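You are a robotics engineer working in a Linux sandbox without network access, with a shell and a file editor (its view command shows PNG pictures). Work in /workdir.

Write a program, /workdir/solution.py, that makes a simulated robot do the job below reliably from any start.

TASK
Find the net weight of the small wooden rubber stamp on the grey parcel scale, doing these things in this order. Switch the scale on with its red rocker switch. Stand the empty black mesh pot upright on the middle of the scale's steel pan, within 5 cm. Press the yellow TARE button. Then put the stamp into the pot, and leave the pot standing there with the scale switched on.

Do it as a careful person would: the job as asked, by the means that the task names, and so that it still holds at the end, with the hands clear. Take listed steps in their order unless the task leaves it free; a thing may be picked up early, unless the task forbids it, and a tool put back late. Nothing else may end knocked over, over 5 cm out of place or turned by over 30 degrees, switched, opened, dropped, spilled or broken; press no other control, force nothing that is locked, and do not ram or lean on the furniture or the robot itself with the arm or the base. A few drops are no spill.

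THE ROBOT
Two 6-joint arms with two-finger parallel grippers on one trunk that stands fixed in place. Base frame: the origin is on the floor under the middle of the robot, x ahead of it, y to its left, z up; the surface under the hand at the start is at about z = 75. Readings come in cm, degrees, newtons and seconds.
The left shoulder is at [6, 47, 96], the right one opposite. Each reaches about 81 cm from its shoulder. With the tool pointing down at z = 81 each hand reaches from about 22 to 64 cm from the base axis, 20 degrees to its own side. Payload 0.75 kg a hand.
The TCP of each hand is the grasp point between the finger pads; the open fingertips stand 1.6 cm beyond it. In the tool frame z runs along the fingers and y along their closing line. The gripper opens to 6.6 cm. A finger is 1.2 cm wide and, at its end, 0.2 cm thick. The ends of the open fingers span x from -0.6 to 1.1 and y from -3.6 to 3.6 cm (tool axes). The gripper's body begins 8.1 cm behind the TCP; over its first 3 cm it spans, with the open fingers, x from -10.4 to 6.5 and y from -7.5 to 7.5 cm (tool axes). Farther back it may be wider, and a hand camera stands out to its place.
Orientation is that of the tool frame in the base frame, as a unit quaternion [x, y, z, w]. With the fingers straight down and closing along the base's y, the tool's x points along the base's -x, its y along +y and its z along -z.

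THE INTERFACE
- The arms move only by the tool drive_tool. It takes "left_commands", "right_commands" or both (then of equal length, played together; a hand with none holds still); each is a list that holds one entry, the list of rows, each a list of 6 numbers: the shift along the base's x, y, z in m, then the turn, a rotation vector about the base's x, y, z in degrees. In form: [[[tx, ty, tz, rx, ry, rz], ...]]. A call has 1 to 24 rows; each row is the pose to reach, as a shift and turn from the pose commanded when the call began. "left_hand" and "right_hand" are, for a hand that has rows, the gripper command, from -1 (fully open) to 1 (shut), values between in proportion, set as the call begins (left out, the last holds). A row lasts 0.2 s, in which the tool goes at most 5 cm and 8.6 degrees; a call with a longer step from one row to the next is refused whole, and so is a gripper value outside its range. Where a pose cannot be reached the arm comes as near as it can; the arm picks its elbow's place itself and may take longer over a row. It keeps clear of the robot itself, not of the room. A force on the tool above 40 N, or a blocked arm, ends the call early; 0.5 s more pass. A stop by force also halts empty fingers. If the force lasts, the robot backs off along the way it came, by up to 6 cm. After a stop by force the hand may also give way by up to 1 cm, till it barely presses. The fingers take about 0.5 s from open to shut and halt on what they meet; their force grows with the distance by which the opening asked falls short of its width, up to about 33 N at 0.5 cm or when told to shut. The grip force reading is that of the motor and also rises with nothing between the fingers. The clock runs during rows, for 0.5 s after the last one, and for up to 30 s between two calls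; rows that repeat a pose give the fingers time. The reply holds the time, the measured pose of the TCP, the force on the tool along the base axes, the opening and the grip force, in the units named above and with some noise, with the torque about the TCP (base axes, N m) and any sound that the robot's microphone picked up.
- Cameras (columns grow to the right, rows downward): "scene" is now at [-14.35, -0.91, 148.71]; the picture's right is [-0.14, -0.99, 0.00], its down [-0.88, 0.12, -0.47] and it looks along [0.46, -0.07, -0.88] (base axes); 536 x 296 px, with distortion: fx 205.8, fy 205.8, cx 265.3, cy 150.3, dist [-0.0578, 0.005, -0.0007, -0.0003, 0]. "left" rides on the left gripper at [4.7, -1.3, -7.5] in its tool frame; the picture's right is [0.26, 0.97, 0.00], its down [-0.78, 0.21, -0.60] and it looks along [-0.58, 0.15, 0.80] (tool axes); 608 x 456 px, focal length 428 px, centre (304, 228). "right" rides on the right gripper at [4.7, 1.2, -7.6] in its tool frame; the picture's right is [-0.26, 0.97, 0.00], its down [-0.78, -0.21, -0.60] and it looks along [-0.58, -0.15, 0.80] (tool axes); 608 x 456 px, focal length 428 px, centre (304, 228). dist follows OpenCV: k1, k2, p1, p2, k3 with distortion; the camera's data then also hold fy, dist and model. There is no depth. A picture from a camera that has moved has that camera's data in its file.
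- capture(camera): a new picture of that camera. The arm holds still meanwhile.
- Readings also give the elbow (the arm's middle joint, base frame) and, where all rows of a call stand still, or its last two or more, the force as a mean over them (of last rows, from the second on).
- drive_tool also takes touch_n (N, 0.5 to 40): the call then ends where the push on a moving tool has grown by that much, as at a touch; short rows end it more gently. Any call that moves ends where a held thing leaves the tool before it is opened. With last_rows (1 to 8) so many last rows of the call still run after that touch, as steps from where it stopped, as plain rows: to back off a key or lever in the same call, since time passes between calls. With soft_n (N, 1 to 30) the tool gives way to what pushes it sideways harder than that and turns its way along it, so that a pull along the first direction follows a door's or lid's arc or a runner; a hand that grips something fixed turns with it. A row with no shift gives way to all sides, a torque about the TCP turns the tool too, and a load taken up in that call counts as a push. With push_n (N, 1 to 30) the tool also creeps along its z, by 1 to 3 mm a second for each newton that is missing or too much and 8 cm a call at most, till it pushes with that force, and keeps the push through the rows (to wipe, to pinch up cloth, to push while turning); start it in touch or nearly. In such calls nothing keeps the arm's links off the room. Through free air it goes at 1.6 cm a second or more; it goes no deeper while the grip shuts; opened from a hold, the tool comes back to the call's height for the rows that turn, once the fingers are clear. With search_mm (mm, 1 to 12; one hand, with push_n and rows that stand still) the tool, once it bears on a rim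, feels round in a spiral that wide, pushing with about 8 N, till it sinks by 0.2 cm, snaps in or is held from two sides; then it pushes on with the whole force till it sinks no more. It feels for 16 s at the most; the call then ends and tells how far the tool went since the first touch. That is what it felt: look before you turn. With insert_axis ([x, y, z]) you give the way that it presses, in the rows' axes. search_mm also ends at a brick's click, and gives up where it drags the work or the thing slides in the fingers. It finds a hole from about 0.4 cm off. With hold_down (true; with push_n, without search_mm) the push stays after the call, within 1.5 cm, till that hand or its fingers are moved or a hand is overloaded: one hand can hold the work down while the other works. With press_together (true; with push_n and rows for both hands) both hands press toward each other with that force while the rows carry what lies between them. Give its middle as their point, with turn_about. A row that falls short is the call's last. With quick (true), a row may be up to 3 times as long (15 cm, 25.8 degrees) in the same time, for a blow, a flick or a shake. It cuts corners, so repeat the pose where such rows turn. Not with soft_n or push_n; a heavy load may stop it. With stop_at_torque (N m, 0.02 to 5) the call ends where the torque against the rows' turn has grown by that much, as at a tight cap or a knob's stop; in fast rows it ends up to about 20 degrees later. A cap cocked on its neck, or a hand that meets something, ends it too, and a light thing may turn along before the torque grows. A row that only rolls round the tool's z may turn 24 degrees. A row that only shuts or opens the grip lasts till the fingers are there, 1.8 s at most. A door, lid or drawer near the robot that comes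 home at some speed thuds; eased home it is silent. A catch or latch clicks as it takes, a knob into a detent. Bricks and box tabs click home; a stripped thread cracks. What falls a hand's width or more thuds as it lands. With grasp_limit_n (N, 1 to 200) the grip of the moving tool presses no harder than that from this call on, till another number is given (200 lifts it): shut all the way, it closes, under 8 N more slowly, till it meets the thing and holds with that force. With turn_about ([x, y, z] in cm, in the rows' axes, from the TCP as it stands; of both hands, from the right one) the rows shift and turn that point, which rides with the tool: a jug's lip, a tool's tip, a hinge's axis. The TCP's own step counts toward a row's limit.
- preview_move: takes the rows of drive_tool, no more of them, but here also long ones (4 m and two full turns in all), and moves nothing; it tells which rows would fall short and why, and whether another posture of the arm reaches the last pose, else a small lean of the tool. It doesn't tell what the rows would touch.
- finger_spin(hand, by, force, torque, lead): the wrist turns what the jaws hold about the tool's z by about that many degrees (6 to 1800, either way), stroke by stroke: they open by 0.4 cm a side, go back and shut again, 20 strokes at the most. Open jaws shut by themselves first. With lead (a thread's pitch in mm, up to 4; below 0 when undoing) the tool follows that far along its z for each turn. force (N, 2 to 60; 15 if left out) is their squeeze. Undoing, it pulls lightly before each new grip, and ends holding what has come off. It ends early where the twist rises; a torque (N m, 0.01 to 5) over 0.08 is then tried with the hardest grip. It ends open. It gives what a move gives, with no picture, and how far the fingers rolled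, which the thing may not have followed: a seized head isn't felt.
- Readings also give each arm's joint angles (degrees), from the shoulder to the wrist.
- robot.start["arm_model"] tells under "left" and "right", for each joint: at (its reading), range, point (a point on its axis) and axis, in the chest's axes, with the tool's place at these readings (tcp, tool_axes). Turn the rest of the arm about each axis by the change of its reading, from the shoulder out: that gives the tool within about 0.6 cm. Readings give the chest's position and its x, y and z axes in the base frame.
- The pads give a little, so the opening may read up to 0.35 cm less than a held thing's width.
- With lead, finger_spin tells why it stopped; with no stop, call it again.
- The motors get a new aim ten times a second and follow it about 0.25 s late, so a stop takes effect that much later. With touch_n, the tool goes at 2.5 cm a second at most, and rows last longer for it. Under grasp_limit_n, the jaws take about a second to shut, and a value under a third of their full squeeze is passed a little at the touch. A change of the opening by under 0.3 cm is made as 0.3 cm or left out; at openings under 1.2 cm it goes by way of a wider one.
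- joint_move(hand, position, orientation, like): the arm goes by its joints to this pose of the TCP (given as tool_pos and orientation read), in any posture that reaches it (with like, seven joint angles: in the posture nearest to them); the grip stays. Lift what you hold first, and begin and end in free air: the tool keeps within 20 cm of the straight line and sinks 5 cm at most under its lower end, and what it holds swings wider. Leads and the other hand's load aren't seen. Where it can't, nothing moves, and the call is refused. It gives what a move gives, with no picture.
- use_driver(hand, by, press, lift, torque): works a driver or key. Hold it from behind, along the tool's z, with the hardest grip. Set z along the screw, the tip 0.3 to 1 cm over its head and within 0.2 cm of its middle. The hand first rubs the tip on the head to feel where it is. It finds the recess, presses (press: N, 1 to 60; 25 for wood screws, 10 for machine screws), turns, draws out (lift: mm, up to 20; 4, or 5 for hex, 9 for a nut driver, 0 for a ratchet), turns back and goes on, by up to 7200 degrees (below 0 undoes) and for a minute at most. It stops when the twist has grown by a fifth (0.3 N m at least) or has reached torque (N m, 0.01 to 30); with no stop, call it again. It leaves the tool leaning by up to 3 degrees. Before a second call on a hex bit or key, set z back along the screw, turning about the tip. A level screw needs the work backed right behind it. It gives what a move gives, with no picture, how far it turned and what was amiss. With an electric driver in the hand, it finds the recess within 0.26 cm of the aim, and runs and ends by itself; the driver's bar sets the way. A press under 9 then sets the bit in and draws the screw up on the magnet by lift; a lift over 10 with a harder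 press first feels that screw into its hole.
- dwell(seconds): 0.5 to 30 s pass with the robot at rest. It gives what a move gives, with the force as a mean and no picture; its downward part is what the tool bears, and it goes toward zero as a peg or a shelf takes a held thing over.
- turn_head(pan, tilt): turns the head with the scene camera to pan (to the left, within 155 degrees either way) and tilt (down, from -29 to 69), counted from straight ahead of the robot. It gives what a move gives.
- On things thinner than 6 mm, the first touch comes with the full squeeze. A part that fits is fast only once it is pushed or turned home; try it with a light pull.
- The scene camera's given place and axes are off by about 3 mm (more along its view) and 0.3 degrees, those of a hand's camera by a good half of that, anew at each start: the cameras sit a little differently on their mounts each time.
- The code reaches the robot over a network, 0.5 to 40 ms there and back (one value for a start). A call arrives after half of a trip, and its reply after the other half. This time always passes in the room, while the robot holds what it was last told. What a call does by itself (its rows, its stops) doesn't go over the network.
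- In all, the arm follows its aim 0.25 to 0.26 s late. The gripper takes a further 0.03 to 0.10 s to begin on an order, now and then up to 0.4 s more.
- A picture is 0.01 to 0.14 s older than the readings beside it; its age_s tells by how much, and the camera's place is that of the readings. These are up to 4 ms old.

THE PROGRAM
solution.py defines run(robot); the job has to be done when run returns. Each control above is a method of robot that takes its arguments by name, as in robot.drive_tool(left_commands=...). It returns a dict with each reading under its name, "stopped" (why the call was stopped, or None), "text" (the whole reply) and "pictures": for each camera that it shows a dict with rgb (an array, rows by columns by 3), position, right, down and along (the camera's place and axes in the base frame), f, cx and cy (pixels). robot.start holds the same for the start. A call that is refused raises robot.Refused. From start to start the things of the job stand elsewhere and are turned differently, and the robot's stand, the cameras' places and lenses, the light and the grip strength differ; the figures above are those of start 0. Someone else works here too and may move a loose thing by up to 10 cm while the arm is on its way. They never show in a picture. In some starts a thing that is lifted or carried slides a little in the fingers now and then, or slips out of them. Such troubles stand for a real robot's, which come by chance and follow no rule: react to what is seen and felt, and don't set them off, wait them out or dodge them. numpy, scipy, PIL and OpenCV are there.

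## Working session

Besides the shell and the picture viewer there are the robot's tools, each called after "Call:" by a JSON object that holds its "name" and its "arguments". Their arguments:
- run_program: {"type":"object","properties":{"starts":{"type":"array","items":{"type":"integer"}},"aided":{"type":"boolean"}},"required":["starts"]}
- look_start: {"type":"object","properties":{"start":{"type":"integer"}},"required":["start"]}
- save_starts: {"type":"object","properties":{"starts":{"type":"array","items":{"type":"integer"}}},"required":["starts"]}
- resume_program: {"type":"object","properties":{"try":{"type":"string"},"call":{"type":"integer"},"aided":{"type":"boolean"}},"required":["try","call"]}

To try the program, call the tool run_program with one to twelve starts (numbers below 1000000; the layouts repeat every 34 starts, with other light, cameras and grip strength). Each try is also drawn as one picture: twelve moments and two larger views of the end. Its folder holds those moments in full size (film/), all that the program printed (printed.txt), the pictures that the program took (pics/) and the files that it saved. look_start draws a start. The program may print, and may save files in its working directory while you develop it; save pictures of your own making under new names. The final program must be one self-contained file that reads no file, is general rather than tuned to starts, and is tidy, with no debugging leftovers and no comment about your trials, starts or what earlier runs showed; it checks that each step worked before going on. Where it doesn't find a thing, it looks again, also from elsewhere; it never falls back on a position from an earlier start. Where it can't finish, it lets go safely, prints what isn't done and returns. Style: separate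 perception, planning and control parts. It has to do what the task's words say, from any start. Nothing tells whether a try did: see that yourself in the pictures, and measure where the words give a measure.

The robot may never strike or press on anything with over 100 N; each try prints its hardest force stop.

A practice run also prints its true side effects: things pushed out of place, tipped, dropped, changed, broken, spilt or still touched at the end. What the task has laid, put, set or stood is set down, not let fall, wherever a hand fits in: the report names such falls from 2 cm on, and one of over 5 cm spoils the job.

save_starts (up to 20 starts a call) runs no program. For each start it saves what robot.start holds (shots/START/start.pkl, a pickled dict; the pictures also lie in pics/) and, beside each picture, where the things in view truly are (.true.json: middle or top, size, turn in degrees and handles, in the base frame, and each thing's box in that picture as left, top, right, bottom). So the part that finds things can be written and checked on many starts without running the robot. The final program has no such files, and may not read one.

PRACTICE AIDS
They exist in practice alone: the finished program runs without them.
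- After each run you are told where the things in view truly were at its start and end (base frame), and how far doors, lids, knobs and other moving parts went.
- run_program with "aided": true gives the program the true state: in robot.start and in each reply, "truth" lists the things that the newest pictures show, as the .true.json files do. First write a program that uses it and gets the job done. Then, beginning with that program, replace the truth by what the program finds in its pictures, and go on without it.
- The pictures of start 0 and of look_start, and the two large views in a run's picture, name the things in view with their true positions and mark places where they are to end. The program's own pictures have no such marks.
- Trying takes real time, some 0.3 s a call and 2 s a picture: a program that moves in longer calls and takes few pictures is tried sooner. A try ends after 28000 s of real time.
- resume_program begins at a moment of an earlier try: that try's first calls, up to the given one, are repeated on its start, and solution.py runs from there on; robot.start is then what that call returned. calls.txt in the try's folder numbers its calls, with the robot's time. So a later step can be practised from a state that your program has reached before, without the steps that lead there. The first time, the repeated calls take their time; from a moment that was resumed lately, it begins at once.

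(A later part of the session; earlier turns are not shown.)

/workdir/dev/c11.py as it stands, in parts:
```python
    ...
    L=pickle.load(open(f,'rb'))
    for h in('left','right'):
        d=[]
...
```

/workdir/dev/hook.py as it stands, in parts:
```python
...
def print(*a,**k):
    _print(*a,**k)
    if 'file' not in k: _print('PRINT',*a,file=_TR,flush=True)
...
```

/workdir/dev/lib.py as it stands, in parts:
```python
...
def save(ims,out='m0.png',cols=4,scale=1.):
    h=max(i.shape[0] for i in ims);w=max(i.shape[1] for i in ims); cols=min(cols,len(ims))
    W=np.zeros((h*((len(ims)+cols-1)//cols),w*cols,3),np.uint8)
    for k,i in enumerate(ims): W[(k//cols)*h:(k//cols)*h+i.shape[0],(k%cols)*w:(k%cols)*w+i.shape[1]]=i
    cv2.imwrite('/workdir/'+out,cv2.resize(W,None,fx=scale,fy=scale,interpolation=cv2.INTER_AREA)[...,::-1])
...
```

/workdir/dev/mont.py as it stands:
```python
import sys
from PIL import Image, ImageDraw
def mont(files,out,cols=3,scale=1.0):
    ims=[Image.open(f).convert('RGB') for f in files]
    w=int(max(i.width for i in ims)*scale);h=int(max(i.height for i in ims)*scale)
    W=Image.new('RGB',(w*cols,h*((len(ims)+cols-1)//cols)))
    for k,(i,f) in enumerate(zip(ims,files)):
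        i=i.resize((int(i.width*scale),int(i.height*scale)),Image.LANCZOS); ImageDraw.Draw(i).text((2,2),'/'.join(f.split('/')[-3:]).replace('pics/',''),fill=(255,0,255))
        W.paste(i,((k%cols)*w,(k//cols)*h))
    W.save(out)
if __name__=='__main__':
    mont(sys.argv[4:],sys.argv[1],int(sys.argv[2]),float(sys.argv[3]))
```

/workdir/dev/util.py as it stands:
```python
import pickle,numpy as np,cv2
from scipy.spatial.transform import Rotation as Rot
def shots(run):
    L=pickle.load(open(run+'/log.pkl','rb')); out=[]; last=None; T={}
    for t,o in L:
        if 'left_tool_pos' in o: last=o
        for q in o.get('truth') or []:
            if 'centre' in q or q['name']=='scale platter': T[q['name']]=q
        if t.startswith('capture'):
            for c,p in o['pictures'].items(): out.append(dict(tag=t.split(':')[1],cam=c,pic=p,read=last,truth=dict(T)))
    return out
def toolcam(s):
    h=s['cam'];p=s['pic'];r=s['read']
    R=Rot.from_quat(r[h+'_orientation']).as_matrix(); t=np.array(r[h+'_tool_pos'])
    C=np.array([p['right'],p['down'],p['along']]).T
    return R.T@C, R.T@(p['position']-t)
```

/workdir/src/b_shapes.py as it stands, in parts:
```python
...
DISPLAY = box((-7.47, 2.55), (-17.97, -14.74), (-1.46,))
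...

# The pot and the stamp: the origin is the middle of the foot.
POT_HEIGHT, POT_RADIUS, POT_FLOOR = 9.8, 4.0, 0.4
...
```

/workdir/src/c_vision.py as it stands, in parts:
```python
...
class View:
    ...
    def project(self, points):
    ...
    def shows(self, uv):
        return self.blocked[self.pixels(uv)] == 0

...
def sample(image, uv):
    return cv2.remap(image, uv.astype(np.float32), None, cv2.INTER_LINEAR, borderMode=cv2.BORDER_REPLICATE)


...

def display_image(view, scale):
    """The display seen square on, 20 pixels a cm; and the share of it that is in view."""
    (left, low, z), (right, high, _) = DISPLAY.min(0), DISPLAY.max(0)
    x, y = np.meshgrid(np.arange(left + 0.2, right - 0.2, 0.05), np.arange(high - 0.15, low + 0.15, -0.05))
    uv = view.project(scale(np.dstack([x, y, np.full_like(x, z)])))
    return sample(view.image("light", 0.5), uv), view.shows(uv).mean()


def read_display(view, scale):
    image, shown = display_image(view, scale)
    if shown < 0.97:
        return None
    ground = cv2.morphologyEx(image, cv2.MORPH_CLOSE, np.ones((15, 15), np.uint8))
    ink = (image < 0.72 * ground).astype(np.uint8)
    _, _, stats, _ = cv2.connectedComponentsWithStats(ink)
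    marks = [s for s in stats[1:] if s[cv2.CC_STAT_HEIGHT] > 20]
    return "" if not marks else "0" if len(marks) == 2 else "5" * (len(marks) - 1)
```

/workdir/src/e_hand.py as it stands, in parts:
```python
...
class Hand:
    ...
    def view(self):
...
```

```bash
cd /workdir/dev && sed -i "s/o=e\[-1\]/o=e if isinstance(e,dict) else e[-1]/; s/    for h in('left','right'):/    if isinstance(L,dict): continue\n    for h in('left','right'):/" c11.py && python3 c11.py
```

```text
004_start4 left 75:1 90:16
004_start4 right 75:1 95:13
005_start2 left 10:10 15:12 35:30 40:27 60:21 75:9 85:8 90:18 95:16
005_start2 right 10:7 15:14 45:19 65:1 80:18 95:15Traceback (most recent call last):
  File "/workdir/dev/c11.py", line 10, in <module>
    if h+'_joint angles' in o:
       ^^^^^^^^^^^^^^^^^^^^^^
ValueError: The truth value of an array with more than one element is ambiguous. Use a.any() or a.all()
```

```bash
cd /workdir/dev && sed -i "s/            if h+'_joint angles' in o:/            if isinstance(o,dict) and h+'_joint angles' in o:/" c11.py && python3 c11.py
```

```text
004_start4 left 75:1 90:16
004_start4 right 75:1 95:13
005_start2 left 10:10 15:12 35:30 40:27 60:21 75:9 85:8 90:18 95:16
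005_start2 right 10:7 15:14 45:19 65:1 80:18 95:15
006_start3 left 30:3
006_start3 right 80:1
006_start8 left 35:0
006_start8 right 85:1
007_start0 left 15:21 25:34 35:30 40:34 45:30 50:30 55:25 60:22 65:22 75:18 80:3 85:18 95:14
007_start0 right 20:31 35:40 40:39 85:17 95:15
007_start1 left 55:10
007_start1 right 20:29 25:32 30:36 40:37 45:32 50:30 80:23 85:8
007_start6 left 65:9 70:18 75:7 80:22 85:16
007_start6 right 80:1
left 33 [-30.  52.  35.  -2.  85. 161.] 46.1 F 14 [0.44 3.81 4.19 0.39 2.08 0.01]
left 34 [-40.  56.  33.  -3.  59. 162.] 44.5 F 25 [-0.41  1.72  5.42  0.04  4.89  0.03]
left 37 [-39.  57.  33.  -3.  59. 163.] 44.6 F 8 [-0.1   4.61  2.84 -0.05  0.56 -0.05]
left 77 [-40.  55.  36.  -2.  58. 162.] 46.7 F 27 [-0.33  2.49  6.06 -0.02  4.62 -0.02]
left 80 [-40.  57.  31.  -3.  61. 163.] 42.3 F 9 [ 0.89  0.77 -0.98  0.17 -1.47 -0.02]
left 81 [-38.  68.   8.  -1.  87. -13.] 18.7 F 13 [-0.23 -0.22 -1.51 -0.03 -2.22  0.04]
left 82 [ -36.   64.   16.   -2.   89. -160.] 26.9 F 34 [-0.24 -2.57 -5.87 -0.18 -6.33  0.02]
left 83 [ -36.   59.   32.   -1.   75. -160.] 43.5 F 33 [ 0.28 -2.45 -6.95 -0.05 -6.   -0.06]
left 96 [ -36.   65.    8.   -1.   93. -160.] 19.6 F 21 [0.05 1.62 3.19 0.09 3.83 0.02]
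left 97 [ -44.   58.   33.    0.   60. -162.] 43.9 F 34 [ 0.29 -1.81 -6.52  0.06 -5.59 -0.01]
left 100 [ -44.   56.   33.    0.   59. -162.] 44.0 F 8 [-0.09  4.41  2.13  0.04 -0.08  0.01]
left 150 [-53.  55.  34.   1.  87. 155.] 45.5 F 10 [-0.05  3.93  3.33 -0.04  1.11 -0.01]
left 151 [-53.  55.  34.   1.  87. 155.] 45.1 F 12 [-0.21  3.27  3.53 -0.08  1.73 -0.02]
left 153 [-53.  56.  27.   1.  93. 155.] 38.2 F 30 [ 0.02  3.77  6.76 -0.14  5.43 -0.03]
left 154 [-39.  58.  29.  -3.  63. 163.] 40.6 F 15 [-0.45 -0.13  2.49  0.    2.96  0.04]
left 157 [-39.  58.  30.  -3.  62. 163.] 41.2 F 24 [-0.13  3.61  5.78  0.02  4.18 -0.01]
right 60 [  61.   63.   26.   -4.   79. -154.] 37.0 F 35 [-0.96  5.32  8.35 -0.14  6.65  0.03]
right 61 [  61.   63.   25.   -4.   80. -154.] 36.3 F 5 [ 0.01  3.04  2.01  0.06  0.62 -0.04]
right 64 [  61.   63.   28.   -4.   77. -157.] 39.1 F 40 [ 0.77 -3.03 -8.19  0.16 -7.56  0.03]
right 65 [  61.   63.   28.   -5.   78. -157.] 39.2 F 10 [-0.23  4.91  1.87  0.17 -0.86 -0.01]
right 66 [  61.   63.   28.   -5.   77. -157.] 39.6 F 39 [ 0.47 -2.13 -7.54  0.09 -7.28 -0.  ]
right 67 [  62.   63.   28.   -5.   77. -157.] 40.0 F 39 [ 0.02 -2.48 -7.69 -0.09 -7.27 -0.01]
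right 68 [  61.   62.   30.   -5.   76. -156.] 41.4 F 15 [ 1.13  1.3  -1.76  0.26 -2.63 -0.03]
right 69 [  61.   62.   30.   -5.   76. -157.] 41.4 F 29 [ 1.38 -4.21 -7.    0.12 -5.27 -0.01]
right 70 [  61.   62.   30.   -5.   76. -156.] 41.5 F 24 [0.17 4.53 6.38 0.4  4.42 0.  ]
right 72 [  61.   62.   30.   -5.   76. -156.] 41.5 F 26 [-0.12  3.99  6.42  0.29  4.78  0.01]
right 73 [  61.   65.   12.   -5.   90. -158.] 23.7 F 31 [0.01 4.57 6.19 0.12 5.79 0.03]
right 74 [  61.   65.   11.   -5.   91. -158.] 22.9 F 2 [ 0.17 -1.26 -0.59 -0.05  0.1   0.07]
```

```bash
cd /workdir && python3 - <<'EOF'
import numpy as np,cv2,glob
ims=[np.load(f) for f in sorted(glob.glob('runs/007*/lcd*.npy'))]
W=np.vstack([np.hstack(ims[:3]),np.hstack(ims[3:6])])
cv2.imwrite('m1.png',cv2.resize(np.clip(W,0,255).astype(np.uint8),None,fx=2,fy=2))
print([ (i.shape,i.min(),np.median(i)) for i in ims])
EOF
python3 dev/mont.py m0.png 4 0.6 runs/007_start0/fit02[1-9]*.jpg runs/007_start0/fit03[0-2]*.jpg; fc-list | head; find / -name "*.ttf" 2>/dev/null | head
```

```text
[((59, 193), np.float32(20.43386), np.float32(164.46906)), ((59, 193), np.float32(54.23152), np.float32(174.10869)), ((59, 193), np.float32(27.87425), np.float32(160.61856)), ((59, 193), np.float32(58.49684), np.float32(164.28123)), ((59, 193), np.float32(16.674797), np.float32(154.86813)), ((59, 193), np.float32(43.494286), np.float32(157.0927))]
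```

View /workdir/m1.png

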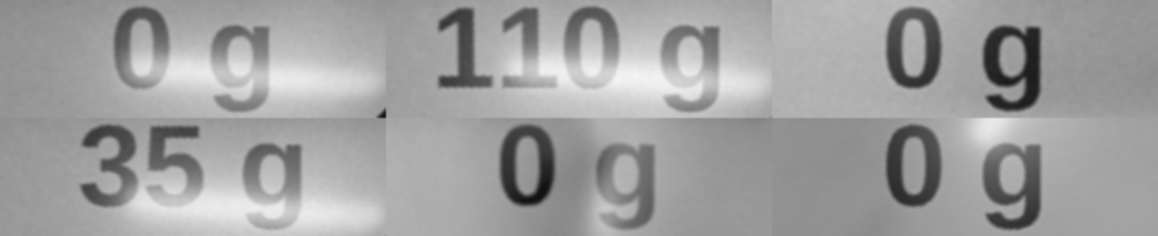

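View /workdir/m0.png

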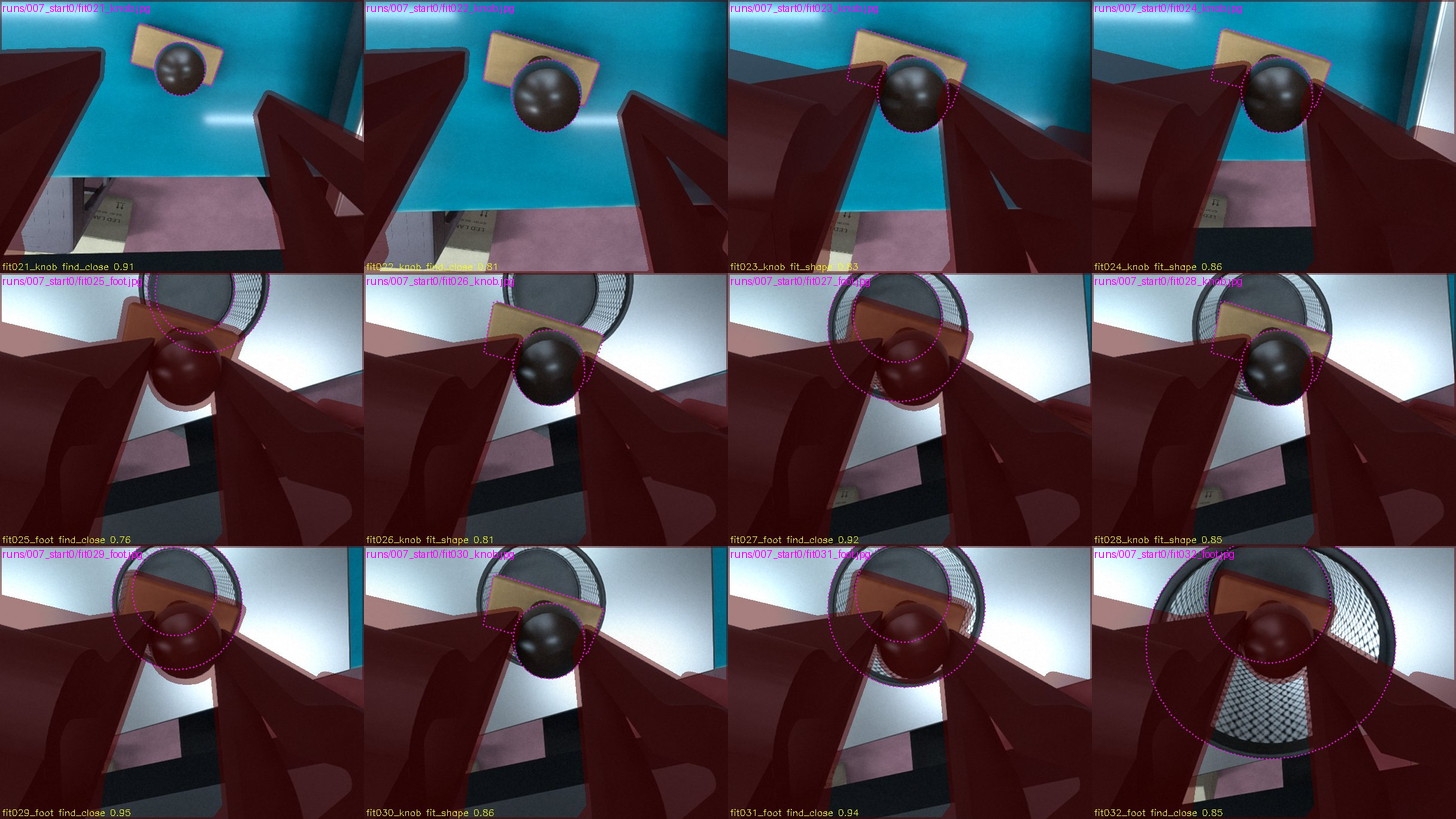

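```bash
cd /workdir && python3 - <<'EOF'
import re
s=open('src/c_vision.py').read()
i=s.index('def display_image')
s=s[:i]+'''def display_image(view, scale):
    """The display seen square on, 20 pixels a cm; and the share of it that is in view."""
    (left, low, z), (right, high, _) = DISPLAY.min(0), DISPLAY.max(0)
    x, y = np.meshgrid(np.arange(left + 0.2, right - 0.2, 0.05), np.arange(high - 0.15, low + 0.15, -0.05))
    uv = view.project(scale(np.dstack([x, y, np.full_like(x, z)])))
    return sample(view.image("light", 0.5), uv), view.shows(uv).mean()


def glyph_image(glyph):
    image = np.zeros((4 * 59, 4 * 32), np.uint8)
    stroke = np.array([point.split(",") for point in GLYPHS[glyph].split()], np.int32)
    cv2.polylines(image, [4 * stroke], False, 255, 29)
    return cv2.GaussianBlur(np.float32(image[::4, ::4]), (0, 0), 1.3)


def read_digits(image):
    """The number on the display, as text; "" if the display is blank, None if it can't be made out."""
    image = cv2.GaussianBlur(image, (0, 0), 1.0)
    depth = cv2.morphologyEx(image, cv2.MORPH_BLACKHAT, cv2.getStructuringElement(cv2.MORPH_ELLIPSE, (15, 15)))
    ink = depth / (cv2.blur(cv2.dilate(depth, np.ones((5, 21), np.uint8)), (9, 3)) + 6.0)
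    ink = cv2.copyMakeBorder(ink, 3, 3, 3, 3, cv2.BORDER_CONSTANT, value=0)

    def match(glyph, left):
        left = int(round(left))
        return cv2.matchTemplate(ink[:, left:left + 38], glyph_image(glyph), cv2.TM_CCOEFF_NORMED).max()

    lefts = {count: (image.shape[1] - (count + 1.6) * DIGIT_WIDTH) / 2 for count in (1, 2, 3, 4)}
    unit_match, count = max((match("g", left + (count + 0.5) * DIGIT_WIDTH), count) for count, left in lefts.items())
    if unit_match < 0.55:
        return "" if np.percentile(depth[5:-5, 40:-40], 90) < 6 and image.mean() < 235 else None
    text = ""
    for place in range(count):
        matches = sorted((match(digit, lefts[count] + place * DIGIT_WIDTH), digit) for digit in "0123456789")
        if matches[-1][0] < max(0.6, matches[-2][0] + 0.02):
            return None
        text += matches[-1][1]
    return text


def read_display(view, scale):
    image, shown = display_image(view, scale)
    return read_digits(image) if shown > 0.93 else None
'''
open('src/c_vision.py','w').write(s)
s=open('src/b_shapes.py').read()
s=s.replace('''# The pot and the stamp: the origin''','''# The display's bold type: each glyph is one stroke, in half millimetres from the top left of its cell.
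DIGIT_WIDTH = 31.6
GLYPHS = {
    "0": "16,7 10,10 7,16 6,24 7,33 10,39 16,41 22,39 25,33 25,24 25,16 22,10 16,7",
    "1": "7,14 17,8 17,41 7,41 27,41",
    "2": "6,15 9,9 16,7 22,9 25,15 21,22 10,32 6,41 26,41",
    "3": "6,14 9,9 16,7 22,9 24,15 21,21 14,24 22,26 26,33 23,39 16,41 9,39 6,34",
    "4": "22,41 22,8 20,8 4,33 28,33",
    "5": "25,8 9,8 7,24 12,22 18,21 24,24 26,31 23,39 16,41 9,39 6,35",
    "6": "24,12 21,8 16,7 10,10 6,18 6,27 8,37 16,41 23,39 25,31 23,24 17,21 10,24 7,29",
    "7": "6,8 25,8 18,21 14,31 13,41",
    "8": "16,23 9,21 7,15 9,9 16,7 22,9 24,15 22,21 16,23 8,26 6,33 9,39 16,41 23,39 26,33 23,26 16,23",
    "9": "7,36 10,40 15,41 22,38 25,30 26,21 23,11 16,7 8,10 6,18 8,25 14,28 21,25 25,20",
    "g": "26,33 22,39 15,40 9,37 6,29 9,20 15,17 22,19 27,25 27,17 27,46 24,51 17,53 11,52 9,49",
}

# The pot and the stamp: the origin''')
open('src/b_shapes.py','w').write(s)
EOF
cat > dev/c12.py <<'EOF'
from lib import *
import glob
fs=sorted(glob.glob('/workdir/runs/%s*/lcd*.npy'%(sys.argv[1] if len(sys.argv)>1 else '')))
ims=[]
for f in fs:
    im=np.load(f); r=read_digits(im)
    g=np.dstack([np.clip(im,0,255).astype(np.uint8)]*3); cv2.putText(g,repr(r),(2,56),0,.45,(255,0,0),1); ims.append(g)
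ims+=[np.dstack([np.hstack([glyph_image(c) for c in cs]).astype(np.uint8)]*3) for cs in('012345','6789g0')]
save(ims,'m1.png',cols=6 if len(ims)>12 else 4,scale=1.3)
EOF
cd dev && python3 c12.py
```

```text
(no output)
```

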